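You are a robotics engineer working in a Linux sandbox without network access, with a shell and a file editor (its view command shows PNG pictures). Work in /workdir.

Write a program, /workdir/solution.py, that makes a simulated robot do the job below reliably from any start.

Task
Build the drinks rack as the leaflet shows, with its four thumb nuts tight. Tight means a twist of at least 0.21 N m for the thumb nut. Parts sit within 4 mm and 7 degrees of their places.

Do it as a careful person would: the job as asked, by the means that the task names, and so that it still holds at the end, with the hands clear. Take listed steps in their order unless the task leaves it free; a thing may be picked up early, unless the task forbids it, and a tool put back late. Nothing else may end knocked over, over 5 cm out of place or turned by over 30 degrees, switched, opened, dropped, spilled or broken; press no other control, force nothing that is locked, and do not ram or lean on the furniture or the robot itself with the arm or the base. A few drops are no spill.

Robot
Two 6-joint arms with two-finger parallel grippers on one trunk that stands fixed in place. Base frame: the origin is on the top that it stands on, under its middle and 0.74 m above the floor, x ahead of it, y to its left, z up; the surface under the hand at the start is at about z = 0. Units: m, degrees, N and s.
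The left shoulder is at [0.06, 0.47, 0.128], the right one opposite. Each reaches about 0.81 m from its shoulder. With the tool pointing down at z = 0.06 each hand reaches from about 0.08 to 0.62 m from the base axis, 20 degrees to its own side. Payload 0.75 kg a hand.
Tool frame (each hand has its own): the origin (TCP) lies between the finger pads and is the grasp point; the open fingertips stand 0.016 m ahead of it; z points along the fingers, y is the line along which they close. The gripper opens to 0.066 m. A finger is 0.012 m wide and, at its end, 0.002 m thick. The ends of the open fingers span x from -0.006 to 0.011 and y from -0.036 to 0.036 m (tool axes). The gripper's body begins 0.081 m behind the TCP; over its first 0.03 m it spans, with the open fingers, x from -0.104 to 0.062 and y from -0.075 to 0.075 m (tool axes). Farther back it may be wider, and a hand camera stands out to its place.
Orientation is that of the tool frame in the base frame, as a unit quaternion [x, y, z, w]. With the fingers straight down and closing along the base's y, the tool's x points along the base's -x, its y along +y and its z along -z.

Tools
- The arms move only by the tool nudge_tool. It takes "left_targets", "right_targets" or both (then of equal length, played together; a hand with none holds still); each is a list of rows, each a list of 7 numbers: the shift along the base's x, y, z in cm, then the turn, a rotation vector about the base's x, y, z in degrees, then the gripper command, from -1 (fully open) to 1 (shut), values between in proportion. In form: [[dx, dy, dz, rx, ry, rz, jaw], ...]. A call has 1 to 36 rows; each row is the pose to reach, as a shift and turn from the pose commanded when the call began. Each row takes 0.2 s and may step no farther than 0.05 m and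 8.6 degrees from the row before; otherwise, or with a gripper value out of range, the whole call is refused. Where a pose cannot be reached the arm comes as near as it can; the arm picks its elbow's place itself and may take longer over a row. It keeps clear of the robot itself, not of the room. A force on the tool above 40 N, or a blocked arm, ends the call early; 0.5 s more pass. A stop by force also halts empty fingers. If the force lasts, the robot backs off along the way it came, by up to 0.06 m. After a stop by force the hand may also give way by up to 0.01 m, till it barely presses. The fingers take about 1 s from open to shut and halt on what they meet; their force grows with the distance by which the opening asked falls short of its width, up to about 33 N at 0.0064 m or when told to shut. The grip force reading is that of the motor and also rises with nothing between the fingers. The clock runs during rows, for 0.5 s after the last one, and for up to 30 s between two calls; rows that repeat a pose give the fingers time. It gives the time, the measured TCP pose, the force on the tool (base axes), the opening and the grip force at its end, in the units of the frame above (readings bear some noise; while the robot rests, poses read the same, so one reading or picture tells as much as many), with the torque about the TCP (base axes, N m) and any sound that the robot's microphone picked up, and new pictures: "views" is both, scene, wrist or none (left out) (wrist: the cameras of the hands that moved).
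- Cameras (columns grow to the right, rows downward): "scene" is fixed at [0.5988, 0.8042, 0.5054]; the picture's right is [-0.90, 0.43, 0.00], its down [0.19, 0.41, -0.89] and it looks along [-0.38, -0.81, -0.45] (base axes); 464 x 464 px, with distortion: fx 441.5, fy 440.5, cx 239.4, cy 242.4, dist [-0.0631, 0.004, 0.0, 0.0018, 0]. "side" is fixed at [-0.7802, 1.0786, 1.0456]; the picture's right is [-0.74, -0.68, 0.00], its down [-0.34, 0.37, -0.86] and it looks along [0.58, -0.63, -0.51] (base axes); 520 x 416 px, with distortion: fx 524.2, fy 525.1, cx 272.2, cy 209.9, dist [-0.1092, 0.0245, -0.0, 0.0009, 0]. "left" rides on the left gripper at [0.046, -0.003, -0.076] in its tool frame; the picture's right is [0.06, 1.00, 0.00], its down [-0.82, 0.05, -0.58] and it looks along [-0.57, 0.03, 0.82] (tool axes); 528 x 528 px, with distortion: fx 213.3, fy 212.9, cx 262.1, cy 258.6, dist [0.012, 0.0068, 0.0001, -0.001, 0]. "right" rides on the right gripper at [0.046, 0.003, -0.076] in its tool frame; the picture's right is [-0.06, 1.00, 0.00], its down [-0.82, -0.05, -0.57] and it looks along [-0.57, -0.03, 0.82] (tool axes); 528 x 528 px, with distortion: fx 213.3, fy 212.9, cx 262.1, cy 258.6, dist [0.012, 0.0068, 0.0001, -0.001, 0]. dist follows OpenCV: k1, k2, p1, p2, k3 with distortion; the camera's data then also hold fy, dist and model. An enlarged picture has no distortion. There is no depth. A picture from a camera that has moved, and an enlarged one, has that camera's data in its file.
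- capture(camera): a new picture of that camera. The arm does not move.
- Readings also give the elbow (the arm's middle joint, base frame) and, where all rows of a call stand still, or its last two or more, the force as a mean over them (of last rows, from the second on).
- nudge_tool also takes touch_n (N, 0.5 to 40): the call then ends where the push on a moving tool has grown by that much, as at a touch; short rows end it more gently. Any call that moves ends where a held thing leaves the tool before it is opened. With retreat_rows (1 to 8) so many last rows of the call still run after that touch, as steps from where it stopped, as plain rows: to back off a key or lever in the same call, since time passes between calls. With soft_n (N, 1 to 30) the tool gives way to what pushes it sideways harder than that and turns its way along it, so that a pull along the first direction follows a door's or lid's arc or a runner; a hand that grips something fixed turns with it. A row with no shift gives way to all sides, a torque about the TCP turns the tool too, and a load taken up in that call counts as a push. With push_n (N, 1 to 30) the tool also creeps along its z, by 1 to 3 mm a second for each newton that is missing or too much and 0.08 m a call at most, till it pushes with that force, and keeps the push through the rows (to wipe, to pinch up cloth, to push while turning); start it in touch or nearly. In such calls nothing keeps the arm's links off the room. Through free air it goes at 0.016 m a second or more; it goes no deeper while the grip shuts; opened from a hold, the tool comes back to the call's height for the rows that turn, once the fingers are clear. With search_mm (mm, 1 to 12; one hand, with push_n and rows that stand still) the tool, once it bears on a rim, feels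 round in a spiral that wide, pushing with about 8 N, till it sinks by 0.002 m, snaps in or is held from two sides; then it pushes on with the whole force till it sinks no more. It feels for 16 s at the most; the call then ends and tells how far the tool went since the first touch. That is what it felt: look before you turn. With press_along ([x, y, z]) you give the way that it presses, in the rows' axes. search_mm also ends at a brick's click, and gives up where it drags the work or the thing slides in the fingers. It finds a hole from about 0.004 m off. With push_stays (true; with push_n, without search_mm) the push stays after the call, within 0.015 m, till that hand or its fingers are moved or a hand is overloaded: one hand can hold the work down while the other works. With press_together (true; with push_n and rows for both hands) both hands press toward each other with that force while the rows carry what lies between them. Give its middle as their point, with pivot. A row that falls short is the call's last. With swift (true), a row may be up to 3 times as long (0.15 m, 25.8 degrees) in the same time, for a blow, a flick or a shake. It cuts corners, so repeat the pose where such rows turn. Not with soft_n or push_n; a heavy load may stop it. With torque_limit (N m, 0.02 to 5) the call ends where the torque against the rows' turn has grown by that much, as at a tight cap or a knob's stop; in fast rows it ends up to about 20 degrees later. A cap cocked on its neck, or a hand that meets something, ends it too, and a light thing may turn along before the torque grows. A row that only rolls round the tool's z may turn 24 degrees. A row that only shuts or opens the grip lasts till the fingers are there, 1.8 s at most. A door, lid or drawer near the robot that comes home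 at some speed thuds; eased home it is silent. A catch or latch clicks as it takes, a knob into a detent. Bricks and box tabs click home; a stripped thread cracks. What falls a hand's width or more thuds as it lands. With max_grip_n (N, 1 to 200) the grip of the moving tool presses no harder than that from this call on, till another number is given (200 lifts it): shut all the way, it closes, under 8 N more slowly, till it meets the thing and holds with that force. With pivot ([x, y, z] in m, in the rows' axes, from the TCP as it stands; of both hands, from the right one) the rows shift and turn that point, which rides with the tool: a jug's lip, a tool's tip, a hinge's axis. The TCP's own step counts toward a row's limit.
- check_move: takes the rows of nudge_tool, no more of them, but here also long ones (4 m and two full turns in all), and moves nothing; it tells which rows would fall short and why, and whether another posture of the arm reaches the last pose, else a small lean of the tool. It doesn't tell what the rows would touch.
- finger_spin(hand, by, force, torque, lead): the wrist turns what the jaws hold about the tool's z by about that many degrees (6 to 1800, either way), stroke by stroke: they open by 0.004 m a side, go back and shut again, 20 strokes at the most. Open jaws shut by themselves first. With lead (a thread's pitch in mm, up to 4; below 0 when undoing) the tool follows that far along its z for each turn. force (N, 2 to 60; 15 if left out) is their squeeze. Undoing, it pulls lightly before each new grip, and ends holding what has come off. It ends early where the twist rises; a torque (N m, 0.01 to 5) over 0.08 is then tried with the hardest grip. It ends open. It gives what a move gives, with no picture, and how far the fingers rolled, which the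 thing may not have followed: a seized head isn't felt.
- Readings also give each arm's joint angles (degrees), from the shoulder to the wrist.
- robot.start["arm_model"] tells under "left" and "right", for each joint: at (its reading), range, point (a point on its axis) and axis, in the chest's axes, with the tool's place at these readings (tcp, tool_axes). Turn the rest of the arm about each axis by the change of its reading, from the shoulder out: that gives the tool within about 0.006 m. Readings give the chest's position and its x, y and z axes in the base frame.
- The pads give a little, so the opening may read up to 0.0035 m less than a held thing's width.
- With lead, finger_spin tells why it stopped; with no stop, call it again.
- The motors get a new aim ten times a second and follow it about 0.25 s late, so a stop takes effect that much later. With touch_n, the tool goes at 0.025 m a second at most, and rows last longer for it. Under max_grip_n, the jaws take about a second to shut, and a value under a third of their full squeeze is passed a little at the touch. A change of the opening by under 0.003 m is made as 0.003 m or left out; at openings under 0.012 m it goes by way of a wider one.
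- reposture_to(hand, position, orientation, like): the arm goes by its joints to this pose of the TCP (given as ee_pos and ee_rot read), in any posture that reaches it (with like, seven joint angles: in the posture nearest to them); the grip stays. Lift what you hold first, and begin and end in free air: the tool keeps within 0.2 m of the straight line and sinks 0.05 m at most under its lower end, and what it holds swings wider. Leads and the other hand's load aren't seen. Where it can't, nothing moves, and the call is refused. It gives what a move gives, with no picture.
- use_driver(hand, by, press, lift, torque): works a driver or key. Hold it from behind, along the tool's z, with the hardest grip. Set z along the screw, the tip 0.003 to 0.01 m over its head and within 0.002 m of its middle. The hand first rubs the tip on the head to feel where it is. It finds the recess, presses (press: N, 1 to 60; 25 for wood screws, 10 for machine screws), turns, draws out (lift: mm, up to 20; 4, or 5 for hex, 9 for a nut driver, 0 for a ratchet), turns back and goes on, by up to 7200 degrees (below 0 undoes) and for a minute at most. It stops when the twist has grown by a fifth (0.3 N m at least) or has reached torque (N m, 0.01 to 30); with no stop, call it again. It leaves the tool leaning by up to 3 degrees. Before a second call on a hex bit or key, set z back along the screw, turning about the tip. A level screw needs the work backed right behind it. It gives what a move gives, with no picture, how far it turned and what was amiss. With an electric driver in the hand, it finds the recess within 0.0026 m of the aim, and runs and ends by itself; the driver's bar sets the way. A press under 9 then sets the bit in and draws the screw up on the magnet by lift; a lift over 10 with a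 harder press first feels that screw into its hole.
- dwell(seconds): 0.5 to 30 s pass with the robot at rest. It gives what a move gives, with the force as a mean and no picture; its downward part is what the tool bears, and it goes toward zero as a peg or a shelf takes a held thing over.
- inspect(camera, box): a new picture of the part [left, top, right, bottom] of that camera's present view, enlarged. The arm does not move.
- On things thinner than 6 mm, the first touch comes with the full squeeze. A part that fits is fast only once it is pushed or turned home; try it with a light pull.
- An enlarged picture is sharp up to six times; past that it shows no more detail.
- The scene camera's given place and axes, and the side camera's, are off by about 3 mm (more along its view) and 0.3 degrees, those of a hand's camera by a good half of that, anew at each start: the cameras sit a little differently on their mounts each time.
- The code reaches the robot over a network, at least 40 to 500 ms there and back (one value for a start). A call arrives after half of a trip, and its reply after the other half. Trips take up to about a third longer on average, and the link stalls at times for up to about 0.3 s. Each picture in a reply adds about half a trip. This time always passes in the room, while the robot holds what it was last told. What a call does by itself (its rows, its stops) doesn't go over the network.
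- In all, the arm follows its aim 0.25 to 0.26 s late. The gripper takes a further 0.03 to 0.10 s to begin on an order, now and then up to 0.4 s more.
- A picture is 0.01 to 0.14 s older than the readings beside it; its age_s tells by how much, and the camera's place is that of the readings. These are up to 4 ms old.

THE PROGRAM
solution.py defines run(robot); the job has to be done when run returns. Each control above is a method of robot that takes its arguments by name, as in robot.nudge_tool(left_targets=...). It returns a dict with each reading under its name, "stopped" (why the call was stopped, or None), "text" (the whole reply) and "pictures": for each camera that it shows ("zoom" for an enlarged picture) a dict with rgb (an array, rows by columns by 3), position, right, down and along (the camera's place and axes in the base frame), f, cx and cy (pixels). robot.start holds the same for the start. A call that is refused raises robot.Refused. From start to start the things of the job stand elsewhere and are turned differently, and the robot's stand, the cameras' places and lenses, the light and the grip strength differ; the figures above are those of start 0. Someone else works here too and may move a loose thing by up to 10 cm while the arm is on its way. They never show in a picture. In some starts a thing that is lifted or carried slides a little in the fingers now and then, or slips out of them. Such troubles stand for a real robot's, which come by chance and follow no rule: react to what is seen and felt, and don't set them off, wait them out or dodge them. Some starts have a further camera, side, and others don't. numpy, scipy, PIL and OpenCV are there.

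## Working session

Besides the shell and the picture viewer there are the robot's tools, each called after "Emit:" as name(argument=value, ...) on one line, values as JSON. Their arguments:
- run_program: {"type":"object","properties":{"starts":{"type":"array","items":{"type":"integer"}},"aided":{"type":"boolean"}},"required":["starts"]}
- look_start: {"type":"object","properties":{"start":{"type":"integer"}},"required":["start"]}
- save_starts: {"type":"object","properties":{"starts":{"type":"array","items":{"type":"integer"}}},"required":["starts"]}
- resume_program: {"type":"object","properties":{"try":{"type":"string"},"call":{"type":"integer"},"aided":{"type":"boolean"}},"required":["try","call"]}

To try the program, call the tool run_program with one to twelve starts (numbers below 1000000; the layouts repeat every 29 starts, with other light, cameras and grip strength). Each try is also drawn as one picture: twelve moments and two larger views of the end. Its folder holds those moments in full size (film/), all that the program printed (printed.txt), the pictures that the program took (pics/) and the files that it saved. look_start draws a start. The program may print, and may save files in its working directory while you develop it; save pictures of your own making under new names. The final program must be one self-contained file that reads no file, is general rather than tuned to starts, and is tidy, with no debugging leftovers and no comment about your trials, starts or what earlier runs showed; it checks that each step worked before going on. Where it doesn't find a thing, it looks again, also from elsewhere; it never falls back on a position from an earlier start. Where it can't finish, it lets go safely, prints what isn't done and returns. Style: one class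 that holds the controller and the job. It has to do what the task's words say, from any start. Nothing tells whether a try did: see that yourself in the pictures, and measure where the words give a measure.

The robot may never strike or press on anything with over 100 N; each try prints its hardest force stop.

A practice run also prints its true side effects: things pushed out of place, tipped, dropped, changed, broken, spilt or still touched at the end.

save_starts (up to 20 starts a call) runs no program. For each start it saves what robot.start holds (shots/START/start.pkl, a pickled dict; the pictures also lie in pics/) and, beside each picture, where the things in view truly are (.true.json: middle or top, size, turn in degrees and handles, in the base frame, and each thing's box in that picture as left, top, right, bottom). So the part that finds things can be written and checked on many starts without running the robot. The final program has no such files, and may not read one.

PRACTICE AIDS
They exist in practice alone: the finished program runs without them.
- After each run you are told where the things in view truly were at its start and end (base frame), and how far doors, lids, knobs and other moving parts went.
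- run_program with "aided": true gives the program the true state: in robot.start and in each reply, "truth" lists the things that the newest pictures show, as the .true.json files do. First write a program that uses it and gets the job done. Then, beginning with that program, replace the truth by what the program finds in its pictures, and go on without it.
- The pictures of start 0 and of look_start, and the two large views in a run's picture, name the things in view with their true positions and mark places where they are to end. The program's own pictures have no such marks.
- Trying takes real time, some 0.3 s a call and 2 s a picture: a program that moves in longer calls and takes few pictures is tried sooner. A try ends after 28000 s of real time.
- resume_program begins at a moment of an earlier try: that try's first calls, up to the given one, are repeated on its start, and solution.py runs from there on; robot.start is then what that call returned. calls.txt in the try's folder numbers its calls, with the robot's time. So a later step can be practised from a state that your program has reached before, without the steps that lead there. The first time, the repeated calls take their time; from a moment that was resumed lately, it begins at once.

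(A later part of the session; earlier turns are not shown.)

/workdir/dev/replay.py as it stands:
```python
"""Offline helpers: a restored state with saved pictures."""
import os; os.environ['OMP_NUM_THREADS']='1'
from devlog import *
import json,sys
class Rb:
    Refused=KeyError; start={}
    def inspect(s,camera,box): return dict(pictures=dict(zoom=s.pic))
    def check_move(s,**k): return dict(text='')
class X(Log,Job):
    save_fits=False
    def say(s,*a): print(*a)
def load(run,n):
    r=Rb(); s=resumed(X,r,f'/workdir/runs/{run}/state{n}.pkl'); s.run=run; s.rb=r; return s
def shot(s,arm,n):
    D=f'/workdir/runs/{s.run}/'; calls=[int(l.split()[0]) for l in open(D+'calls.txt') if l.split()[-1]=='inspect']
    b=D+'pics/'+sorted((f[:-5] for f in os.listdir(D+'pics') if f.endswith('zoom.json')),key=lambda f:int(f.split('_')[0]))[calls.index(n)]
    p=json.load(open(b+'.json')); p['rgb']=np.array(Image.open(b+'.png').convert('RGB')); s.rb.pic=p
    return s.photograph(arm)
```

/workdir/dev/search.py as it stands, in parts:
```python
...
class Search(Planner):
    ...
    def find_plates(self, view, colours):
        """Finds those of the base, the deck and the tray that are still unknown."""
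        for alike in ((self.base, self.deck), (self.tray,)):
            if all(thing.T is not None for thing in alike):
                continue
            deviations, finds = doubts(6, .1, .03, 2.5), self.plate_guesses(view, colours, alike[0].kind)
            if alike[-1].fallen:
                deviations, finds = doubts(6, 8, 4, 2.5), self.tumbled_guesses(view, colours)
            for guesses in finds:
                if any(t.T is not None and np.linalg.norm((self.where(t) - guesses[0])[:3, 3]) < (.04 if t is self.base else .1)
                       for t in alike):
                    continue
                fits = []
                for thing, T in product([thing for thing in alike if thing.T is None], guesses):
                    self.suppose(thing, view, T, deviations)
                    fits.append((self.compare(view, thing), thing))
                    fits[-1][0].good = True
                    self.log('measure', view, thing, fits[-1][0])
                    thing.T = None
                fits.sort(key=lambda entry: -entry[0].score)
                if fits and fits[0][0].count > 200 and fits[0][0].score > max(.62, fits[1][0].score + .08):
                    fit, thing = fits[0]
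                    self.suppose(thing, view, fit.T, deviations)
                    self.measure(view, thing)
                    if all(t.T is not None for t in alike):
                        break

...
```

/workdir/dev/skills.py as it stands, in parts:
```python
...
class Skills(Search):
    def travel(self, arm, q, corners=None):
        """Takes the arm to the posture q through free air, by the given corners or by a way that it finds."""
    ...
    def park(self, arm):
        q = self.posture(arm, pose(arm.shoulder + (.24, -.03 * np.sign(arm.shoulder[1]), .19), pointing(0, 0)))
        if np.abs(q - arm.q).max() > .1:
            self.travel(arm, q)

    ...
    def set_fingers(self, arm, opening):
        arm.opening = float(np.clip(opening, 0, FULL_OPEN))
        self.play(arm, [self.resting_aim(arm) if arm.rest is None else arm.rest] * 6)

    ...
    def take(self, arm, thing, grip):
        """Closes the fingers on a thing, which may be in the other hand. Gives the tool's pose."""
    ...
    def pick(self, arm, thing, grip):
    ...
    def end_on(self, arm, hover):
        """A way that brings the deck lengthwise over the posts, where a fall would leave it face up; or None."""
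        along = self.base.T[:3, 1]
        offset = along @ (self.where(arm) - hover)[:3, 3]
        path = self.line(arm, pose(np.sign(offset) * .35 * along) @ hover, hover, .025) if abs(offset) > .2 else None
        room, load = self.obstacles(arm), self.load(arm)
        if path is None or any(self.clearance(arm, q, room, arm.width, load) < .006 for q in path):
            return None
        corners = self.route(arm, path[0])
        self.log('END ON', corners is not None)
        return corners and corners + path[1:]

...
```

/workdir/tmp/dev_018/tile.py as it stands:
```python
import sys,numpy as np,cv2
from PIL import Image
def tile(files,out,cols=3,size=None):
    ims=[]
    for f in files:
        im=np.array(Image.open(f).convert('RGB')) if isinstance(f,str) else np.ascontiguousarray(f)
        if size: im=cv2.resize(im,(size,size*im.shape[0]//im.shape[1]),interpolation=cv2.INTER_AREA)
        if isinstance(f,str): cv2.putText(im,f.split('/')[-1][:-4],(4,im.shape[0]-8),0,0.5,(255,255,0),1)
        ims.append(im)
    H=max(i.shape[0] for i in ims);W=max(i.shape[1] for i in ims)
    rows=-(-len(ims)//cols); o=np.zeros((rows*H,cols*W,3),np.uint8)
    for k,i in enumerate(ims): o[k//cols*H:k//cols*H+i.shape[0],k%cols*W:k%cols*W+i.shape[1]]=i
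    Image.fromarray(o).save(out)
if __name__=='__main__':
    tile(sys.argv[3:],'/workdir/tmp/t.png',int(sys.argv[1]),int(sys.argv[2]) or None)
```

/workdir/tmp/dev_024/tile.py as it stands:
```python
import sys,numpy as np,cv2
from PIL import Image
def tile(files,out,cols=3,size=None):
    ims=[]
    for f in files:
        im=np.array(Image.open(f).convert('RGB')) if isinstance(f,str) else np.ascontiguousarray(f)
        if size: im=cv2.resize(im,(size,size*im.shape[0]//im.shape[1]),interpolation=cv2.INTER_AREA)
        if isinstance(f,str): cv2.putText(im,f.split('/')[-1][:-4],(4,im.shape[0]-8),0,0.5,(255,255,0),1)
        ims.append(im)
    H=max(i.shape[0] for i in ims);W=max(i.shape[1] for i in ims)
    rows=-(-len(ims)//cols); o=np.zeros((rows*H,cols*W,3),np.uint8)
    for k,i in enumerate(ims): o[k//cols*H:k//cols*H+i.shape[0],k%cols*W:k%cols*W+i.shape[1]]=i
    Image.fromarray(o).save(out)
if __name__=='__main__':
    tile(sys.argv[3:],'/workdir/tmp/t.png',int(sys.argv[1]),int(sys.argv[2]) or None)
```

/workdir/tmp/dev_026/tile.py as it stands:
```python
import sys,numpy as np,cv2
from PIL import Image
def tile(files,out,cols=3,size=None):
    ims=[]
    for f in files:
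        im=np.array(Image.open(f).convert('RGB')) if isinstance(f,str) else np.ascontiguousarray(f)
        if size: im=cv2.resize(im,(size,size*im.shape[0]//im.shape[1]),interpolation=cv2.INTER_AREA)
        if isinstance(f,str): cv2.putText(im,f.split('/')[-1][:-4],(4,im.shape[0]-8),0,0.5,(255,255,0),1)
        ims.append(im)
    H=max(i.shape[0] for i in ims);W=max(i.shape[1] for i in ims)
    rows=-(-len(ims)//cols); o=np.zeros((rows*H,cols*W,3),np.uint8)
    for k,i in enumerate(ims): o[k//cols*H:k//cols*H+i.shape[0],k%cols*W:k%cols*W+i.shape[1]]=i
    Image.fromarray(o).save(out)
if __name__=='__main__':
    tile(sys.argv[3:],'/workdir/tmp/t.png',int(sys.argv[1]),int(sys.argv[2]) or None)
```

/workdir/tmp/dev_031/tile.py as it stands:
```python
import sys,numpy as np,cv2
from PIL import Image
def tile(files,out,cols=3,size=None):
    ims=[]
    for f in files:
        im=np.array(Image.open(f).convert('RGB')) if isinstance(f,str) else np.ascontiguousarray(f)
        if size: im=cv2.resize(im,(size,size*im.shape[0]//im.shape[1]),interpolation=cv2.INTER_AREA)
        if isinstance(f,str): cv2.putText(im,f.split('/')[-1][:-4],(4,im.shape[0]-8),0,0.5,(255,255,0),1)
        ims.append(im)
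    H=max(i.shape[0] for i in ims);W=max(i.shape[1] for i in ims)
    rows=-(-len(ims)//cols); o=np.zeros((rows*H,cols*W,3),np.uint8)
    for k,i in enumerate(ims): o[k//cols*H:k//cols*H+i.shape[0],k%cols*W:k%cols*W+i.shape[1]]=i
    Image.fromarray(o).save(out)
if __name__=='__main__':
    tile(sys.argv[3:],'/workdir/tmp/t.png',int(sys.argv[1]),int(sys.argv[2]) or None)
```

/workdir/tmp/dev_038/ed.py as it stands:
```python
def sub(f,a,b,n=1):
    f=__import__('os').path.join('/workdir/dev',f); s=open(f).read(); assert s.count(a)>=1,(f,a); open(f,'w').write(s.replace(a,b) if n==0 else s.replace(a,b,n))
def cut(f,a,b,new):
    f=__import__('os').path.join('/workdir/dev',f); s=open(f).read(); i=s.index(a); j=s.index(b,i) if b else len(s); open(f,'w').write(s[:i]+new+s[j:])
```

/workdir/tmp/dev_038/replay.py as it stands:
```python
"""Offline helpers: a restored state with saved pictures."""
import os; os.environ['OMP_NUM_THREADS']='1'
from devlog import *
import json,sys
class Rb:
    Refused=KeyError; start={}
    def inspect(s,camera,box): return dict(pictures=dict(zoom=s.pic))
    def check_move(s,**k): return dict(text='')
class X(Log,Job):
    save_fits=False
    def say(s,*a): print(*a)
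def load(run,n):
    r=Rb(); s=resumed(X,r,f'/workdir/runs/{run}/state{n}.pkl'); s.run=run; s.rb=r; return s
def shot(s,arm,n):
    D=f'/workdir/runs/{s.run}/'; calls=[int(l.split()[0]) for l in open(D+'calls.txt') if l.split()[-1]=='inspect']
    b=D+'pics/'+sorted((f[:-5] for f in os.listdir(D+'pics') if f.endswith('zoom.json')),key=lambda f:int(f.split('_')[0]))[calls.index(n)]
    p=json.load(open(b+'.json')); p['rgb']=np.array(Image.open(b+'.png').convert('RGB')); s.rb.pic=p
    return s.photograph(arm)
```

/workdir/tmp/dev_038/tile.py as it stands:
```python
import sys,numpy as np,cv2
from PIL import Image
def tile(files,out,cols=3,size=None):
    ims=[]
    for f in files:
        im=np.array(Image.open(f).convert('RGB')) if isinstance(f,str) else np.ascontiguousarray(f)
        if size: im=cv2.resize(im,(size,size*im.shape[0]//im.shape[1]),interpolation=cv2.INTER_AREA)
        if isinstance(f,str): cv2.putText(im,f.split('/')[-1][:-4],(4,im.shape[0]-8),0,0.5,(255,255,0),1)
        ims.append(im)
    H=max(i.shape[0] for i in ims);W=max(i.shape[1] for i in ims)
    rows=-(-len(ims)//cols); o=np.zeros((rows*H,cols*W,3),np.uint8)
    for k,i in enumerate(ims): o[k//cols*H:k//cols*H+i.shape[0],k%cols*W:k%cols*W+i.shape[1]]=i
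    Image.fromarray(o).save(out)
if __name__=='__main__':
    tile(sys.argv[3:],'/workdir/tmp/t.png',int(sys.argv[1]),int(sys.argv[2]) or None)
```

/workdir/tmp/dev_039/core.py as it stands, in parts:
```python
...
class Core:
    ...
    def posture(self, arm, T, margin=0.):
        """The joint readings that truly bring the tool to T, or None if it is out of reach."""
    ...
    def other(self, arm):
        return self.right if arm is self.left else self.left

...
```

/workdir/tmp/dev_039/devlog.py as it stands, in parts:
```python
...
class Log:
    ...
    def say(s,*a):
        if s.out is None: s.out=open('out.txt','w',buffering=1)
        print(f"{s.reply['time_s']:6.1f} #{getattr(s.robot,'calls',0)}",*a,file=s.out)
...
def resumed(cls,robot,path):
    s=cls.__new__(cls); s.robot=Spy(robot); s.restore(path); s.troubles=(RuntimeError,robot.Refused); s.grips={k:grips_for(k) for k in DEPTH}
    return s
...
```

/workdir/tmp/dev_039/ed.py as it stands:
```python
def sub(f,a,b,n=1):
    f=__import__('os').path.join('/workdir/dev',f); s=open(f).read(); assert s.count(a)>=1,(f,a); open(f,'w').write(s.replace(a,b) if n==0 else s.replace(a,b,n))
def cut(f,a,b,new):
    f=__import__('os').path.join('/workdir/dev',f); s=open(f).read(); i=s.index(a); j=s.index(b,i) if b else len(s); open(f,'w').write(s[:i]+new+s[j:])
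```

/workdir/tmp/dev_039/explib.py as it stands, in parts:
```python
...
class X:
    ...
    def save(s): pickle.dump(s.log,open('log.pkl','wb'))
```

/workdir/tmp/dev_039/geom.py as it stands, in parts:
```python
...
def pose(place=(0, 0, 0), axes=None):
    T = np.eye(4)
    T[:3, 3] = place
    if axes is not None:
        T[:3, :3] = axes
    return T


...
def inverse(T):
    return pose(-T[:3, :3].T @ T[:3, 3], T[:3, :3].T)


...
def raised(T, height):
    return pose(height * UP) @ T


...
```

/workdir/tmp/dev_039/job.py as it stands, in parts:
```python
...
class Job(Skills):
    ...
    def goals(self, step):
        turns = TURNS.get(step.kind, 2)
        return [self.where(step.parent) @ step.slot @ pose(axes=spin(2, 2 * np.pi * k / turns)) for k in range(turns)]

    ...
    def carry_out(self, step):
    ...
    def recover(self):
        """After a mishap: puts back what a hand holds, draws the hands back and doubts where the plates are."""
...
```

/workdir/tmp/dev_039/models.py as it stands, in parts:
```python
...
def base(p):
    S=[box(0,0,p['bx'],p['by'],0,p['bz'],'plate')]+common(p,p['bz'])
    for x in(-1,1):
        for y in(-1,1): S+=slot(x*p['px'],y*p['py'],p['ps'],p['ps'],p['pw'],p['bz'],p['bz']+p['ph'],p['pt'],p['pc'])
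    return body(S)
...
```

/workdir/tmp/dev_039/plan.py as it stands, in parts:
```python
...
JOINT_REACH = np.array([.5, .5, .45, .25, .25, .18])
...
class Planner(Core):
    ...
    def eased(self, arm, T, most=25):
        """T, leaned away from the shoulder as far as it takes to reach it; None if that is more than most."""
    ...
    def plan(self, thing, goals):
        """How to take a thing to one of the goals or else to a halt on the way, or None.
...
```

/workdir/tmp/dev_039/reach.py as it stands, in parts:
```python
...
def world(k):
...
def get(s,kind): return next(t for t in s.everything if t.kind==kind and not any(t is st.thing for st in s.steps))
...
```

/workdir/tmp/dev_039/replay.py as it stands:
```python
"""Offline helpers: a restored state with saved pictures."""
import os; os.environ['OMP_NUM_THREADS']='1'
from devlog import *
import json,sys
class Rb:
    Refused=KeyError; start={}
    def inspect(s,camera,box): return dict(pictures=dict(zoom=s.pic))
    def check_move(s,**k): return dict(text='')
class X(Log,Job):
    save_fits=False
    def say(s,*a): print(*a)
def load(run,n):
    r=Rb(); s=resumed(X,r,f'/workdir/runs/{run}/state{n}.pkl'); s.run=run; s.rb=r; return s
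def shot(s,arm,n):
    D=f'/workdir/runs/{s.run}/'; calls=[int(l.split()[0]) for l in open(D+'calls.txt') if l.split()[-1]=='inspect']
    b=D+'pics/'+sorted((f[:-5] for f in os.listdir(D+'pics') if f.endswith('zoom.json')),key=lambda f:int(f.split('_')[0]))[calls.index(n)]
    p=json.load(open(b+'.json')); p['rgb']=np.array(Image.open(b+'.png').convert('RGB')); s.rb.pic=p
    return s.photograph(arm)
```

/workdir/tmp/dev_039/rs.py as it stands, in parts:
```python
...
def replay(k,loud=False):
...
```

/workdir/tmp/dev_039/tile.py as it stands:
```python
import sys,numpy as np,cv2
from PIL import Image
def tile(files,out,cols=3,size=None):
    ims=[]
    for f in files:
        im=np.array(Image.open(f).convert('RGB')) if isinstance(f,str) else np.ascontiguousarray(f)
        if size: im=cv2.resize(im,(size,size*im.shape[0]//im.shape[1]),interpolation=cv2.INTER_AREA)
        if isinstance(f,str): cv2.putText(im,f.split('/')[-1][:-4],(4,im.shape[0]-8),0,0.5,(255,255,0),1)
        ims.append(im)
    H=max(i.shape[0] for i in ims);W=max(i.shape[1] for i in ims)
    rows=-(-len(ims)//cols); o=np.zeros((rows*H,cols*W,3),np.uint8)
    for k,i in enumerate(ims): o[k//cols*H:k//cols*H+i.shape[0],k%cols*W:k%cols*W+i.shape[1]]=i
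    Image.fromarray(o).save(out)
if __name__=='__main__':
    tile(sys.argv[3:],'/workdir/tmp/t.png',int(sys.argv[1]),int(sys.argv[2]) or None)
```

```bash
cd /workdir/dev; cat > /tmp/e.py <<'E'
import sys; sys.path.insert(0,'/workdir/dev')
from ed import *
S='/workdir/dev/search.py'; K='/workdir/dev/skills.py'
sub(S,"""[:3, 3]) < (.04 if t is self.base else .1)
                       for t in alike):""","""[:3, 3]) < .07 for t in alike):""")
sub(K,"@ hover, hover, .025)","@ hover, hover, .045)")
E
python3 /tmp/e.py; cat reach.py fake.py
```

```text
"""Offline: can every tag be planned, approached and routed in each layout?"""
import os; os.environ['OMP_NUM_THREADS']='1'
import sys,time,pickle,fake
from devlog import *
class Rb:
    Refused=KeyError
    def __init__(s,k): s.start=pickle.load(open(f'/workdir/shots/{k}/start.pkl','rb'))
def world(k):
    s=Job(Rb(k)); tr=fake.truth(k); sg=[t for t in tr if 'sign' in t['name']][0]['centre']
    s.base.T=pose([sg[0]-.045,sg[1]+.325,0]); s.tray.T=pose([sg[0],sg[1],0]); s.leaflet.T=s.base.T@pose((.185,0,0),spin(1,30*DEG))
    for t in tr:
        c=np.array(t['centre'])*[1,1,0]
        if 'tag' in t['name']: get(s,t['name'].split()[0]).T=pose(c,spin(2,(t['yaw']+90)*DEG))
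        if 'deck' in t['name']: s.deck.T=pose(c,spin(2,(t['yaw']+90)*DEG))
    for a in s.arms: a.q=parked(s,a); a.width=FULL_OPEN
    return s
def parked(s,a): return s.posture(a,pose(a.shoulder+(.24,-.03*np.sign(a.shoulder[1]),.19),pointing(0,0)))
def get(s,kind): return next(t for t in s.everything if t.kind==kind and not any(t is st.thing for st in s.steps))
def attempt(s,st,th):
    out=''
    for leg in range(4):
        p=s.plan(th,s.goals(st))
        if p is None:
            c=s.pinch(th)
            if c is None: return out+' NONE'
            q=s.approach(c.arm,th,c.grip); out+=f' PINCH{c.gap*1000:.0f}'+('!ROUTE' if q is None or s.route(c.arm,q) is None else ''); th.T=pose(c.way)@th.T; continue
        t=p.take; out+=f' {t.arm.name[0]}{t.grip.tilt}/{p.cost:.0f}'+('h' if p.halt else '')
        q=s.approach(t.arm,th,t.grip)
        if q is None or s.route(t.arm,q) is None: out+='!ROUTE'
        elif s.clearance(t.arm,q,s.obstacles(t.arm,both=False),FULL_OPEN)<.002: out+='!APPR'
        if not p.halt: return out
        th.T=p.place
    return out+' LOOP'
if __name__=='__main__':
  for k in map(int,sys.argv[1:]):
    s=world(k); t0=time.time(); o=[]
    for st in s.steps:
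        th=get(s,st.kind)
        if st.kind in TAG_COLOURS:
            at=th.T[:2,3].round(2); r=attempt(s,st,th)
            if '!' in r or 'N' in r or 'LOOP' in r or r.count('h')>1: o.append(f'{st.kind}{at}{r}')
        th.T,th.parent,st.thing=st.slot,st.parent,th
    print(k,f'{time.time()-t0:.0f}s',' | '.join(o),flush=True)
"""Offline stand-in: a layout from the saved truth, with an ideal robot."""
import pickle,json,glob
from plan import *
class R: pass
def truth(start):
    T={}
    for f in glob.glob(f'/workdir/shots/{start}/pics/*.true.json'):
        d=json.load(open(f)); d=d if isinstance(d,list) else d.get('things',d.get('truth'))
        for t in d: T[(t['name'],tuple(np.round(t['centre'],2)))]=t
    return list(T.values())
def populate(s,tr,sd=4):
    sg=[t for t in tr if 'sign' in t['name']][0]['centre']
    s.base=s.new_thing('base',pose([sg[0]-.045,sg[1]+.325,0]),doubts(sd,.1,.03,1))
    s.tray=s.new_thing('tray',pose([sg[0],sg[1],0]),doubts(sd,.1,.03,1))
    s.leaflet=s.new_thing('leaflet',s.base.T@pose((.185,0,0),spin(1,30*DEG)),doubts(5,.5,.5,1))
    for k,P in(('divider',TRAY_DIVIDERS),('post',TRAY_POSTS),('sign',[(0,0)])):
        for p in P: s.new_thing(k,pose(np.r_[p,8]*MM),doubts(.5,.1,.3,.5),s.tray)
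    for t in tr:
        c=np.array(t['centre'])*[1,1,0]
        if 'tag' in t['name']: s.new_thing(t['name'].split()[0],pose(c,spin(2,(t['yaw']+90)*DEG)),doubts(sd,.1,.1,3))
        if 'deck' in t['name']: s.deck=s.new_thing('deck',pose(c,spin(2,(t['yaw']+90)*DEG)),doubts(sd,.1,.1,2))
        if 'nut' in t['name']: s.new_thing('nut',pose(c),doubts(sd,.1,.1,1))
```

```bash
cd /workdir/dev; cat > deckway.py <<'E'
"""Offline: is the end-on way of the deck possible in each layout?"""
from reach import *
for k in map(int,sys.argv[1:]):
    s=world(k); t0=time.time()
    for st in s.steps[:9]:
        th=get(s,st.kind); th.T,th.parent,st.thing=st.slot,st.parent,th
    st=s.steps[9]; d=s.deck
    if d.T is None: print(k,'no deck'); continue
    out=f'{k} {(inverse(s.base.T)@d.T)[:2,3].round(2)} '
    for leg in range(2):
        p=s.plan(d,s.goals(st))
        if p is None: out+='NONE'; break
        a=p.take.arm; out+=f' {a.name} tilt {p.take.grip.tilt} y {p.take.grip.T[1,3]:.2f} cost {p.cost:.1f} halt {p.halt}'
        if p.halt: d.T=p.place; out+=str((inverse(s.base.T)@d.T)[:2,3].round(2)); continue
        a.q=s.posture(a,raised(d.T@p.take.grip.T,.041)); a.width=a.opening=.011; d.T,d.parent=inverse(p.take.grip.T),a
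        c=s.end_on(a,s.eased(a,raised(p.place@p.take.grip.T,.044)))
        out+=' NO END-ON' if c is None else f' corners {len(c)} len {sum(np.linalg.norm((b-a_)*JOINT_REACH) for a_,b in zip([a.q]+c,c)):.2f}'
        break
    print(out,f'{time.time()-t0:.0f}s',flush=True)
E
(python3 deckway.py $(seq 0 2 28) > /tmp/d1.txt 2>&1 & python3 deckway.py $(seq 1 2 28) > /tmp/d2.txt 2>&1; wait); sort -n /tmp/d1.txt /tmp/d2.txt | cut -c1-200
```

```text
0 [0.  0.3]  left tilt 30 y 0.04 cost 2.3 halt False corners 10 len 1.47 0s
1 [-0.01  0.27]  left tilt 10 y 0.04 cost 0.9 halt False corners 10 len 1.35 0s
2 [0.01 0.31]  left tilt -10 y 0.04 cost 0.8 halt False corners 10 len 1.30 0s
3 [-0.01  0.29]  left tilt 30 y 0.04 cost 2.1 halt False corners 10 len 1.39 0s
4 [-0.01  0.29]  left tilt 10 y 0.04 cost 0.9 halt False corners 10 len 1.34 0s
5 [-0.02  0.28]  left tilt 10 y 0.04 cost 0.9 halt False corners 10 len 1.36 0s
6 [0.08 0.32]  left tilt -20 y 0.04 cost 1.4 halt False corners 10 len 1.43 0s
7 [0.05 0.31]  left tilt -10 y 0.04 cost 0.8 halt False corners 11 len 1.30 0s
8 [0.01 0.31]  left tilt -10 y 0.04 cost 0.8 halt False corners 10 len 1.30 0s
9 [0.  0.3]  left tilt 10 y 0.04 cost 0.9 halt False corners 10 len 1.32 0s
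10 [0.05 0.32]  left tilt -10 y 0.04 cost 0.8 halt False corners 11 len 1.29 0s
11 [0.  0.3]  left tilt 30 y 0.04 cost 2.1 halt False corners 10 len 1.40 0s
12 [0.04 0.33]  left tilt -10 y 0.04 cost 0.7 halt False corners 10 len 1.31 0s
13 [0.  0.3]  left tilt 10 y 0.04 cost 0.9 halt False corners 10 len 1.32 0s
14 [-0.   0.3]  left tilt -10 y 0.04 cost 0.8 halt False corners 10 len 1.30 0s
15 [0.01 0.3 ]  left tilt 30 y 0.04 cost 2.1 halt False corners 10 len 1.40 0s
16 [0.01 0.31]  left tilt 30 y 0.04 cost 2.3 halt False corners 10 len 1.47 0s
17 [0.03 0.34]  left tilt -10 y 0.04 cost 0.8 halt False corners 10 len 1.28 0s
18 [-0.01  0.29]  left tilt 30 y 0.04 cost 2.3 halt False corners 10 len 1.47 0s
19 [-0.    0.29]  left tilt 10 y 0.04 cost 0.6 halt False corners 10 len 1.32 0s
20 [0.  0.3]  left tilt -10 y 0.04 cost 0.8 halt False corners 10 len 1.30 0s
21 [0.  0.3]  left tilt 30 y 0.04 cost 2.3 halt False corners 10 len 1.47 0s
22 [0.05 0.31]  left tilt 0 y 0.04 cost 0.5 halt False corners 11 len 1.30 0s
23 [0.08 0.33]  left tilt -10 y 0.04 cost 0.8 halt False corners 11 len 1.31 0s
24 [-0.22  0.33]  left tilt -20 y 0.04 cost 2.1 halt False corners 9 len 2.14 0s
25 [0.05 0.32]  left tilt 30 y 0.04 cost 2.3 halt False corners 11 len 1.46 0s
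26 [0.01 0.31]  left tilt 30 y 0.04 cost 2.1 halt False corners 10 len 1.39 0s
27 [0.03 0.31]  left tilt -10 y 0.04 cost 0.8 halt False corners 10 len 1.30 0s
28 [-0.03  0.3 ]  left tilt -20 y 0.04 cost 1.8 halt False corners 9 len 1.92 0s
```

```bash
cd /workdir; ls runs/034_start16/*.pkl | sort -V | tr '\n' ' '; grep -n "PLAN deck" -B3 runs/034_start16/out.txt | cut -c1-150; cat > /tmp/tail.py <<'E'
def settle(s,st):
    for _ in range(6):
        if st.done: break
        try: s.carry_out(st)
        except s.troubles as e: s.say('TROUBLE',e); s.recover()
    s.say('RESULT',st.done); s.save()
def drop_at(s,st,e,dx):
    d=s.deck; st.done=False; st.thing=None; p=s.plan(d,s.goals(st)); arm=p.take.arm; s.park(s.other(arm))
    d.errand=Record(arm=arm,parent=s.base,slot=st.slot); s.pick(arm,d,p.take.grip)
    hover=pose(s.base.T[:3,:3]@(dx,e,.044))@p.place@inverse(d.T)
    s.travel(arm,s.posture(arm,s.eased(arm,hover))); s.say('DROPPING',e,dx)
    try: s.set_fingers(arm,.02)
    except RuntimeError as t: s.say('TROUBLE',t)
    s.peek((.36,.05,.1),f'drop{s.robot.calls}',130); s.recover(); s.save()
def run(robot):
    s=resumed(X,robot,'/workdir/runs/034_start16/STATE'); st=s.steps[9]
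    try:
        for e,dx in DROPS:
            drop_at(s,st,e,dx); settle(s,st)
            if not st.done: break
    except Exception: s.say(traceback.format_exc())
DROPS=((.1,0),(.22,0),(.004,.005),(.035,0),(.16,.003),(.34,0))
E
```

```text
runs/034_start16/state78.pkl runs/034_start16/state107.pkl runs/034_start16/state139.pkl runs/034_start16/state178.pkl runs/034_start16/state212.pkl runs/034_start16/state296.pkl runs/034_start16/state326.pkl runs/034_start16/state351.pkl runs/034_start16/state384.pkl runs/034_start16/state419.pkl runs/034_start16/state622.pkl runs/034_start16/state835.pkl runs/034_start16/state1067.pkl runs/034_start16/state1219.pkl runs/034_start16/state1250.pkl runs/034_start16/state1288.pkl runs/034_start16/state1329.pkl runs/034_start16/state1373.pkl runs/034_start16/state1413.pkl runs/034_start16/state1442.pkl 521- 572.0 #384   TRUTH post est-true [-5.28 -0.58 -0.58] yaw 0.0 tilt 0.1 0
522- 572.0 #384   placed [ 0.01  0.19 -0.58  0.08  0.11  0.4 ]
523- 572.0 #384 SAVED 384
524: 572.0 #384 PLAN deck left left tilt 30 0.012 2.3 False [366.3  241.83   0.04] [355.82 -65.94 152.98]
```

```bash
cd /workdir; sed -i 's/STATE/state384.pkl/' /tmp/tail.py; python3 dev/build.py debug /tmp/tail.py; python3 -c "import ast;ast.parse(open('/workdir/solution.py').read())" && echo ok
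```

```text
ok
```

Emit:
resume_program(try="034_start16", call=384, aided=true)

```text
start 16: the program ran to its end; ended at 724 s after 84 calls; force stops 0; side effects: rack shelf is still touched; picture: runs/040_start16/film.png
truly, at the start (base frame, m): upper deck middle [0.369, 0.243, 0.015], turned 2.0 degrees; rack post middle [0.495, -0.303, 0.091], turned -90.0 degrees; bay divider middle [0.295, -0.312, 0.033], turned -90.0 degrees; rack post middle [0.495, -0.361, 0.091], turned -90.0 degrees; bay divider middle [0.295, -0.364, 0.033], turned -90.0 degrees; rack post middle [0.495, -0.419, 0.091], turned -90.0 degrees; bay divider middle [0.295, -0.416, 0.033], turned -90.0 degrees; rack post middle [0.495, -0.477, 0.091], turned -90.0 degrees; bay divider middle [0.295, -0.468, 0.033], turned -90.0 degrees; red bay tag middle [0.476, 0.065, 0.015], turned -175.0 degrees; orange bay tag middle [0.132, 0.155, 0.015], turned 176.0 degrees; yellow bay tag middle [0.476, -0.09, 0.015], turned -25.0 degrees; green bay tag middle [0.254, 0.401, 0.015], turned 76.0 degrees; blue bay tag middle [0.142, -0.091, 0.015], turned -96.0 degrees; purple bay tag middle [0.17, -0.348, 0.015], turned 49.0 degrees; drinks sign middle [0.405, -0.39, 0.038], turned -90.0 degrees
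truly, at the end (base frame, m): upper deck middle [0.36, -0.066, 0.203], turned -90.0 degrees; rack post middle [0.304, -0.21, 0.101], turned 0.0 degrees; bay divider middle [0.295, -0.312, 0.033], turned -90.0 degrees; rack post middle [0.416, -0.21, 0.101], turned -90.0 degrees; bay divider middle [0.295, -0.364, 0.033], turned -90.0 degrees; rack post middle [0.416, 0.08, 0.101], turned -90.0 degrees; bay divider middle [0.362, -0.11, 0.043], turned -90.0 degrees; rack post middle [0.304, 0.08, 0.101], turned 0.0 degrees; bay divider middle [0.362, -0.022, 0.043], turned -90.0 degrees; red bay tag middle [0.113, -0.002, 0.015], turned 90.0 degrees; orange bay tag middle [0.132, 0.155, 0.015], turned 176.0 degrees; yellow bay tag middle [0.174, 0.0, 0.015], turned 91.0 degrees; green bay tag middle [0.297, 0.022, 0.033], turned 90.0 degrees; blue bay tag middle [0.297, -0.064, 0.033], turned -90.0 degrees; purple bay tag middle [0.297, -0.151, 0.033], turned 90.0 degrees; drinks sign middle [0.405, -0.39, 0.038], turned -90.0 degrees
```

```bash
cd /workdir; cut -c1-190 runs/040_start16/out.txt | grep -v -E "TRUTH" | tail -90; ls runs/040_start16/*.png
```

```text
 630.4 #25   pic123 left deck score 0.40 n 467 surprise 2.0 [  0.22   7.03 -10.55  -4.37   0.84  -1.41] 
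 630.4 #25   pic123 left deck score 0.35 n 519 surprise 2.0 [-2.05  5.17 -8.97 -3.83 -1.36 -3.73] 
 630.4 #25   tumbled 0.671165644171779 [436.01  67.84 107.46] [ 0.19 -0.58  0.79]
 630.4 #25   pic123 left deck score 0.34 n 351 surprise 1.9 [-7.15  8.63 -0.41  2.81  0.58 -0.13] 
 630.4 #25   pic123 left deck score 0.34 n 398 surprise 3.5 [-4.36 23.71 -9.56  1.23 -0.65 -1.25] 
 630.4 #25   tumbled 0.663803680981595 [446.86  58.28  84.52] [ 0.14 -0.46  0.88]
 630.4 #25   pic123 left deck score 0.35 n 427 surprise 1.8 [ 0.15  9.61 -3.86 -2.86  1.38 -1.36] 
 630.4 #25   pic123 left deck score 0.32 n 462 surprise 1.8 [-0.57  9.7  -4.53 -2.72  0.75 -1.8 ] 
 638.7 #27   pic124 left base score 0.44 n 829 surprise 0.6 [ 0.7   0.25  0.04 -0.03  0.08 -0.01] REJECT
 638.7 #27   pic124 left tray score 0.79 n 326 surprise 0.3 [ 0.53 -0.08 -0.06 -0.    0.02  0.02] 
 638.7 #27   tumbled 0.50920245398773 [293.07  13.29  74.32] [-0.21 -0.47  0.86]
 638.7 #27   pic124 left deck score 0.19 n 354 surprise 2.1 [-6.33  7.36  2.25  3.73  3.77  3.04] 
 638.7 #27   pic124 left deck score 0.21 n 475 surprise 1.4 [-0.76  4.87  0.15 -0.67 -1.27  2.86] 
 638.7 #27   tumbled 0.5116564417177913 [279.41  39.25  98.17] [-0.28 -0.5   0.82]
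 638.7 #27   pic124 left deck score 0.18 n 497 surprise 1.7 [-4.78 -4.03 -4.44 -0.58 -0.53 -3.08] 
 638.7 #27   pic124 left deck score 0.17 n 472 surprise 1.1 [ 0.12 -5.66 -2.52 -0.02 -0.1  -1.42] 
 638.7 #27   tumbled 0.5141104294478528 [280.59  40.14  97.88] [-0.27 -0.52  0.81]
 638.7 #27   pic124 left deck score 0.18 n 436 surprise 1.0 [0.6  3.88 2.13 1.58 0.08 1.6 ] 
 638.7 #27   pic124 left deck score 0.17 n 475 surprise 0.9 [-0.88 -5.04 -0.9  -1.68  0.53 -0.58] 
 638.7 #27   tumbled 0.5104294478527608 [268.66  24.82  83.84] [-0.3  -0.44  0.85]
 638.7 #27   pic124 left deck score 0.19 n 458 surprise 2.0 [-9.92 -1.12 -2.9   3.12  0.91  2.26] 
 638.7 #27   pic124 left deck score 0.20 n 412 surprise 1.8 [-10.39   1.14  -0.58  -0.12   1.93   2.31] 
 646.0 #29   pic125 left base score 0.56 n 672 surprise 0.3 [ 0.11  0.31 -0.09 -0.03  0.    0.01] REJECT
 646.0 #29   pic125 left tray score 0.88 n 307 surprise 0.4 [ 0.44  0.19 -0.26 -0.03  0.03 -0.01] 
 646.0 #29   tumbled 0.48711656441717793 [342.66  14.96 133.35] [ 0.04 -0.59  0.81]
 646.0 #29   pic125 left deck score 0.89 n 410 surprise 2.1 [ 9.34  1.88 -3.89  2.33  1.79  2.64] 
 646.0 #29   pic125 left deck score 0.72 n 360 surprise 2.0 [ 9.13  1.75 -3.15  2.24  1.49  2.44] 
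 646.0 #29   pic125 left deck score 0.89 n 410 surprise 2.1 [ 9.34  1.88 -3.89  2.33  1.79  2.64] 
 646.0 #29 PLAN deck right right tilt 0 0.012 0.3 False [350.83  30.54 123.57] [355.84 -65.35 152.98]
 656.2 #32   pic126 right deck score 0.79 n 658 surprise 1.4 [-2.19  0.07  0.46 -0.15 -0.11  0.04] 
 658.7 #34   pic127 right deck score 0.82 n 677 surprise 0.8 [-0.39  0.05  0.26 -0.02  0.14  0.08] 
 662.0 #37   lined up [0.01 0.62 1.61 0.02 0.19 0.22]
 665.7 #41   lined up [ 0.38  0.02  0.58  0.12 -0.08  0.23]
 668.5 #43   gripped 0.0118 23.2 [ 1.66  0.59  0.26  0.19 -0.2  -0.48]
 671.0 #46   pic128 right deck score 0.80 n 586 surprise 0.3 [ 0.15  0.33 -0.14 -0.21  0.    0.13] 
 671.0 #46   in hand [ 1.59  0.1  -0.46 -0.06  0.24  0.1 ]
 682.5 #49   pic129 left base score 0.69 n 935 surprise 0.9 [-0.57 -0.24  0.15  0.04  0.09 -0.06] 
 682.5 #49   pic129 left post score 0.92 n 100 surprise 0.9 [-0.18  0.23  0.12 -0.05  0.07  0.11] 
 682.5 #49   pic129 left post score 0.85 n 13 surprise 0.5 [-0.22  0.09  0.17 -0.    0.01 -0.01] 
 682.5 #49   pic129 left post score 0.77 n 119 surprise 1.2 [-0.35  0.01  0.03  0.05  0.3   0.08] 
 682.5 #49   pic129 left deck score 0.85 n 890 surprise 1.3 [ 0.36 -0.44  0.58 -0.57 -0.02 -0.53] 
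 682.5 #49   in hand [ 1.13  0.15 -0.37  0.57 -0.17  0.  ]
 682.5 #50   pic130 right deck score 0.86 n 684 surprise 1.0 [ 0.07 -0.31 -0.42  0.2  -0.03  0.07] 
 682.5 #50   in hand 2 [ 1.6   0.2  -0.49  0.54  0.    0.06]
 684.4 #52   pic131 left base score 0.73 n 931 surprise 0.4 [ 0.07 -0.04 -0.03  0.02  0.02  0.01] 
 684.4 #52   pic131 left post score 0.90 n 106 surprise 0.6 [-0.09  0.05  0.05 -0.02  0.06  0.04] 
 684.4 #52   pic131 left post score 1.00 n 12 surprise 0.2 [-0.04 -0.05 -0.02  0.01 -0.02 -0.  ] 
 684.4 #52   pic131 left post score 0.78 n 116 surprise 0.5 [-0.03 -0.06  0.06  0.01  0.08  0.01] 
 684.4 #52   pic131 left deck score 0.85 n 885 surprise 0.3 [ 0.12  0.68 -0.09 -0.06  0.05  0.11] 
 684.4 #52   in hand [ 1.45  0.21 -1.09  0.47 -0.09  0.06]
 684.4 #53   pic132 right deck score 0.85 n 731 surprise 1.3 [-0.02 -0.49  0.39  0.16 -0.06 -0.  ] 
 684.4 #53   in hand 2 [ 1.62  0.21 -0.61  0.51  0.06  0.08]
 688.3 #56   lined up [ 0.56 -0.1  -0.67  0.06  0.15 -0.01]
 692.2 #60   lined up [-0.13 -0.41 -1.01 -0.29  0.28  0.01]
 695.9 #64   lined up [ 0.93  0.14 -1.4  -0.18  0.05 -0.01]
 697.2 #65   entered [-0.08  0.4   7.63 -0.06  0.16 -0.04] [5.4, 6.7, -2.4]
 698.9 #66   seated [-1.03 -0.14  2.05  0.4   0.02  0.19] [4.4, 5.6, 1.5]
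 698.9 #67   pic133 left base score 0.70 n 769 surprise 0.5 [ 0.11 -0.01 -0.11 -0.    0.01  0.01] 
 698.9 #67   pic133 left post score 0.85 n 88 surprise 1.5 [-0.29  0.02 -0.22 -0.04  0.06  0.04] 
 698.9 #67   pic133 left post score 0.77 n 13 surprise 0.6 [ 0.12 -0.17  0.14  0.03 -0.02 -0.03] 
 698.9 #67   pic133 left post score 0.79 n 103 surprise 0.6 [ 0.13 -0.14  0.06 -0.03  0.08 -0.03] 
 698.9 #67   pic133 left deck score 0.81 n 915 surprise 0.8 [ 0.16 -0.29  0.18 -0.34 -0.13 -0.24] 
 698.9 #67   in hand [ 1.54  0.23 -0.53  0.88 -0.17  0.12]
 698.9 #68   pic134 right deck score 0.83 n 739 surprise 0.8 [ 0.04 -0.05 -0.13  0.12  0.1   0.07] 
 698.9 #68   in hand 2 [ 1.62  0.25 -0.51  0.77 -0.07  0.11]
 698.9 #68   short [-0.99 -0.51  1.39 -0.03 -0.18  0.12]
 704.5 #72   pic135 left base score 0.74 n 992 surprise 1.2 [ 0.07  0.2  -0.14  0.07  0.01 -0.03] 
 704.5 #72   pic135 left deck score 0.82 n 930 surprise 1.0 [ 0.1   0.91 -0.4  -0.16  0.07 -0.  ] 
 704.5 #72   pic135 left deck score 0.81 n 935 surprise 3.3 [ 0.19 -3.37  0.28 -0.19  0.09  0.01] 
 704.5 #72   placed [-0.04  0.16  0.92 -0.03 -0.15  0.07]
 704.5 #72 RESULT True
 704.5 #72 SAVED 456
 712.4 #75   pic136 right base score 0.81 n 544 surprise 1.0 [-0.36 -0.31 -0.5   0.03 -0.02  0.03] 
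 712.4 #75   pic136 right deck score 0.82 n 825 surprise 0.5 [-0.14  0.01 -0.18 -0.01  0.05  0.09] 
 717.9 #79   lined up [ 0.05 -0.02  0.61 -0.01 -0.14  0.01]
 720.6 #81   gripped 0.0118 23.0 [-0.37 -1.31 -0.2  -0.1   0.21 -0.07]
 723.2 #84   pic137 right deck score 0.86 n 735 surprise 0.8 [ 0.11 -0.18 -0.25  0.19 -0.38 -0.2 ] 
 723.2 #84   in hand [-0.09  0.17 -0.6   0.41  0.01  0.05]
 723.2 #84 Traceback (most recent call last):
  File "solution.py", line 2181, in run
    drop_at(s,st,e,dx); settle(s,st)
    ~~~~~~~^^^^^^^^^^^
  File "solution.py", line 2173, in drop_at
    s.travel(arm,s.posture(arm,s.eased(arm,hover))); s.say('DROPPING',e,dx)
                 ~~~~~~~~~^^^^^^^^^^^^^^^^^^^^^^^^
  File "solution.py", line 711, in posture
    q = joints_for(inverse(self.stand(arm)) @ T)
                   ~~~~~~~~~~~~~~~~~~~~~~~~~^~~
ValueError: matmul: Input operand 1 does not have enough dimensions (has 0, gufunc core with signature (n?,k),(k,m?)->(n?,m?) requires 1)

runs/040_start16/drop15.png
runs/040_start16/film.png
```

```bash
cd /workdir; cut -c1-190 runs/040_start16/out.txt | grep -v -E "TRUTH" | head -32; python3 dev/tile.py 2 528 runs/040_start16/drop15.png runs/040_start16/fit123.jpg runs/040_start16/fit124.jpg runs/040_start16/fit125.jpg
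```

```text
 582.7 #3   pic117 left deck score 0.85 n 824 surprise 0.7 [ 0.57 -0.56 -1.41  0.04 -0.02 -0.06] 
 585.1 #5   pic118 left deck score 0.82 n 888 surprise 0.2 [-0.04 -0.16 -0.1   0.    0.01 -0.01] 
 588.4 #8   lined up [ 0.18 -0.53  0.22  0.24 -0.    0.06]
 591.1 #10   gripped 0.0118 23.0 [-0.46 -0.87  0.63 -0.01 -0.41  0.03]
 593.7 #13   pic119 left deck score 0.82 n 728 surprise 1.2 [0.08 0.77 1.31 0.04 0.65 0.6 ] 
 593.7 #13   in hand [-1.9  -0.01  0.97 -0.86  0.06  0.12]
 599.8 #14 DROPPING 0.1 0
 601.7 #15 TROUBLE the deck slipped out of the fingers
 601.7 #17 SAVED 401
 606.5 #19   pic120 left base score 0.68 n 742 surprise 0.6 [ 0.07  0.41 -0.21 -0.04 -0.08 -0.07] 
 606.5 #19   pic120 left tray score 0.89 n 235 surprise 0.2 [-0.02 -0.08 -0.31 -0.01 -0.   -0.  ] 
 606.5 #19   tumbled 0.6368098159509203 [360.44   9.66 132.21] [-0.26 -0.67  0.69]
 606.5 #19   pic120 left deck score 0.40 n 377 surprise 1.8 [ 5.18  2.96 -2.13 -2.06 -2.91  2.  ] 
 606.5 #19   pic120 left deck score 0.44 n 185 surprise 2.9 [  2.58 -18.8   -5.54   3.88  -0.26  -1.19] 
 606.5 #19   tumbled 0.6294478527607362 [360.66   9.42 132.74] [-0.26 -0.67  0.7 ]
 606.5 #19   pic120 left deck score 0.51 n 295 surprise 4.8 [  7.45 -23.91  -3.96   4.65  -3.48 -11.51] 
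 606.5 #19   pic120 left deck score 0.54 n 333 surprise 4.2 [ 14.57 -20.96  -1.2    3.25   0.26  -7.58] 
 606.5 #19   tumbled 0.6404907975460123 [357.66   9.48 132.06] [-0.26 -0.67  0.69]
 606.5 #19   pic120 left deck score 0.41 n 150 surprise 3.9 [17.56 -9.51 -2.27  6.49 -3.43 -4.34] 
 606.5 #19   pic120 left deck score 0.59 n 318 surprise 4.4 [ 18.72 -17.64  -2.46   3.26   0.48  -8.07] 
 606.5 #19   tumbled 0.6429447852760737 [359.85  11.2  134.23] [-0.26 -0.67  0.69]
 606.5 #19   pic120 left deck score 0.46 n 318 surprise 2.3 [4.1  6.34 0.07 0.99 4.82 4.41] 
 606.5 #19   pic120 left deck score 0.53 n 221 surprise 4.1 [  7.82 -25.     1.07   2.97   1.09  -7.36] 
 616.6 #21   pic121 left base score 0.55 n 833 surprise 0.9 [-0.74 -0.72 -0.75  0.06 -0.03 -0.05] REJECT
 616.6 #21   pic121 left tray score 0.94 n 256 surprise 0.4 [-0.26 -0.65 -0.07  0.04  0.02  0.02] 
 616.6 #21   tumbled 0.6061349693251534 [416.96 132.87 132.5 ] [0.12 0.66 0.74]
 616.6 #21   pic121 left deck score 0.23 n 361 surprise 2.9 [-15.55  -6.1    6.45  -0.67  -1.2    1.15] 
 616.6 #21   pic121 left deck score 0.18 n 407 surprise 2.7 [-12.34 -11.18   2.74  -2.87   1.02  -0.41] 
 616.6 #21   tumbled 0.6380368098159509 [392.33 106.48 143.43] [0.41 0.58 0.7 ]
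 616.6 #21   pic121 left deck score 0.39 n 284 surprise 2.9 [  6.93  13.71 -14.66  -1.21   2.73   2.37] 
 616.6 #21   pic121 left deck score 0.41 n 422 surprise 2.7 [-14.3   -4.93   6.26  -1.29   0.21   3.07] 
 616.6 #21   tumbled 0.6085889570552149 [429.25 138.41 126.37] [0.11 0.66 0.75]
```

View /workdir/tmp/t.png

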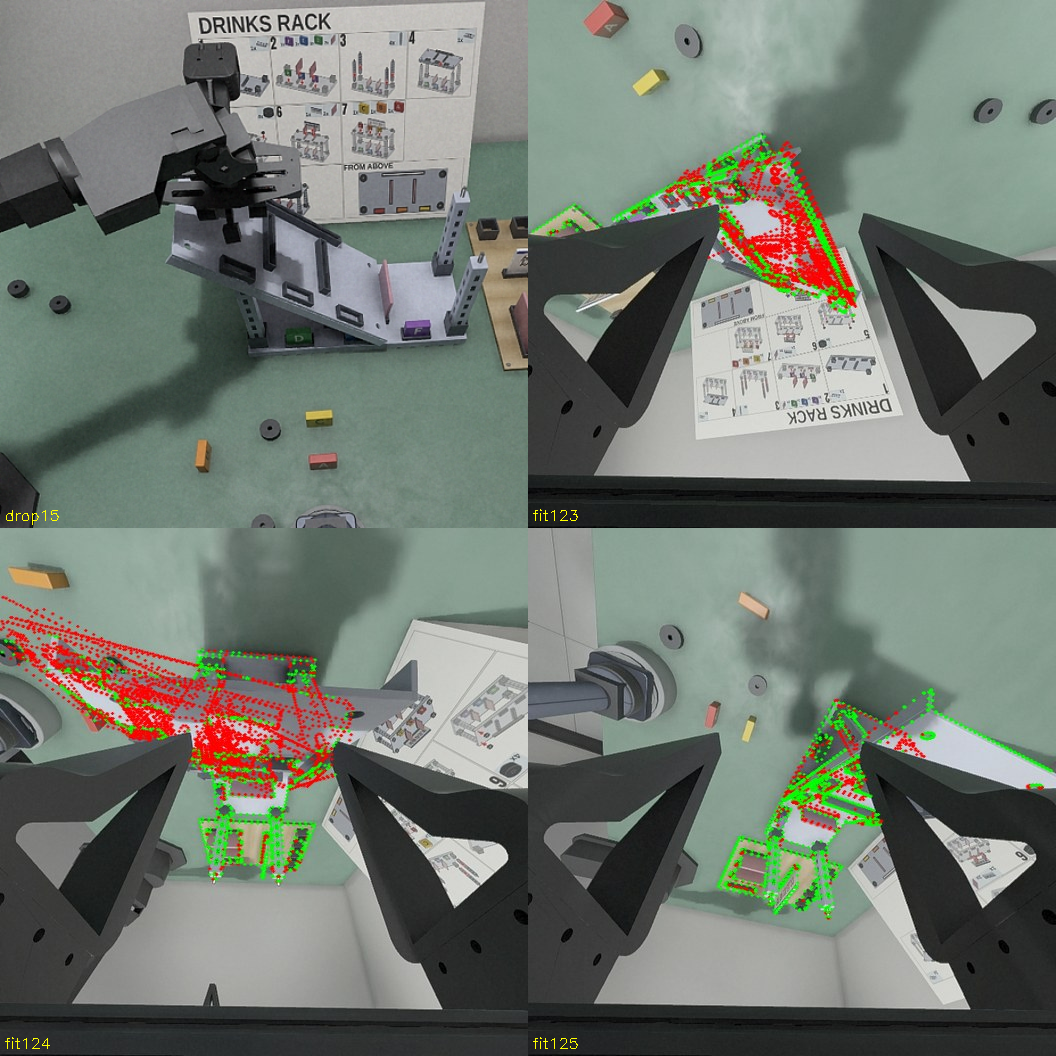

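```bash
cd /workdir/dev; cat > /tmp/a.py <<'E'
import sys; sys.path.insert(0,'/workdir/dev')
from replay import *
import replay
def shot2(s,arm,n):
    D=f'/workdir/runs/{s.run}/'; fs=sorted((f[:-5] for f in os.listdir(D+'pics') if f.endswith('zoom.json')),key=lambda f:int(f.split('_')[0]))
    return fs
s=load('040_start16',401); print(shot2(s,None,0)[:30]); print([l.strip() for l in open('/workdir/runs/040_start16/calls.txt')][380:415])
E
python3 /tmp/a.py
```

```text
['431_zoom', '434_zoom', '436_zoom', '445_zoom', '449_zoom', '451_zoom', '453_zoom', '455_zoom', '457_zoom', '460_zoom', '462_zoom', '465_zoom', '467_zoom', '479_zoom', '483_zoom', '484_zoom', '486_zoom', '487_zoom', '501_zoom', '502_zoom', '506_zoom', '510_zoom', '519_zoom']
['381 569.1 s nudge_tool', '382 570.6 s nudge_tool', '383 572.0 s nudge_tool', '384 572.1 s inspect', '385 578.0 s nudge_tool', '386 582.7 s nudge_tool', '387 582.9 s inspect', '388 585.1 s nudge_tool', '389 585.2 s inspect', '390 586.6 s nudge_tool', '391 587.5 s nudge_tool', '392 588.4 s nudge_tool', '393 589.3 s nudge_tool', '394 591.1 s nudge_tool', '395 592.4 s nudge_tool', '396 593.7 s nudge_tool', '397 593.9 s inspect', '398 599.8 s nudge_tool', '399 601.7 s nudge_tool', '400 601.8 s capture', '401 602.1 s inspect', '402 606.5 s nudge_tool', '403 606.6 s inspect', '404 616.6 s nudge_tool', '405 616.8 s inspect', '406 625.6 s nudge_tool', '407 625.8 s inspect', '408 630.4 s nudge_tool', '409 630.5 s inspect', '410 638.7 s nudge_tool', '411 638.9 s inspect', '412 646.0 s nudge_tool', '413 646.1 s inspect', '414 652.0 s nudge_tool', '415 656.2 s nudge_tool']
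```

```bash
cd /workdir/dev; cat > /tmp/e.py <<'E'
import sys; sys.path.insert(0,'/workdir/dev')
from ed import *
sub('/workdir/dev/replay.py',"[calls.index(n)]","[calls.index(n)-len(calls)]")
E
python3 /tmp/e.py; cd ..; python3 dev/tile.py 3 440 runs/040_start16/pics/449_zoom.png runs/040_start16/pics/451_zoom.png runs/040_start16/pics/453_zoom.png runs/040_start16/fit120.jpg runs/040_start16/fit121.jpg runs/040_start16/fit122.jpg
```

```text
(no output)
```

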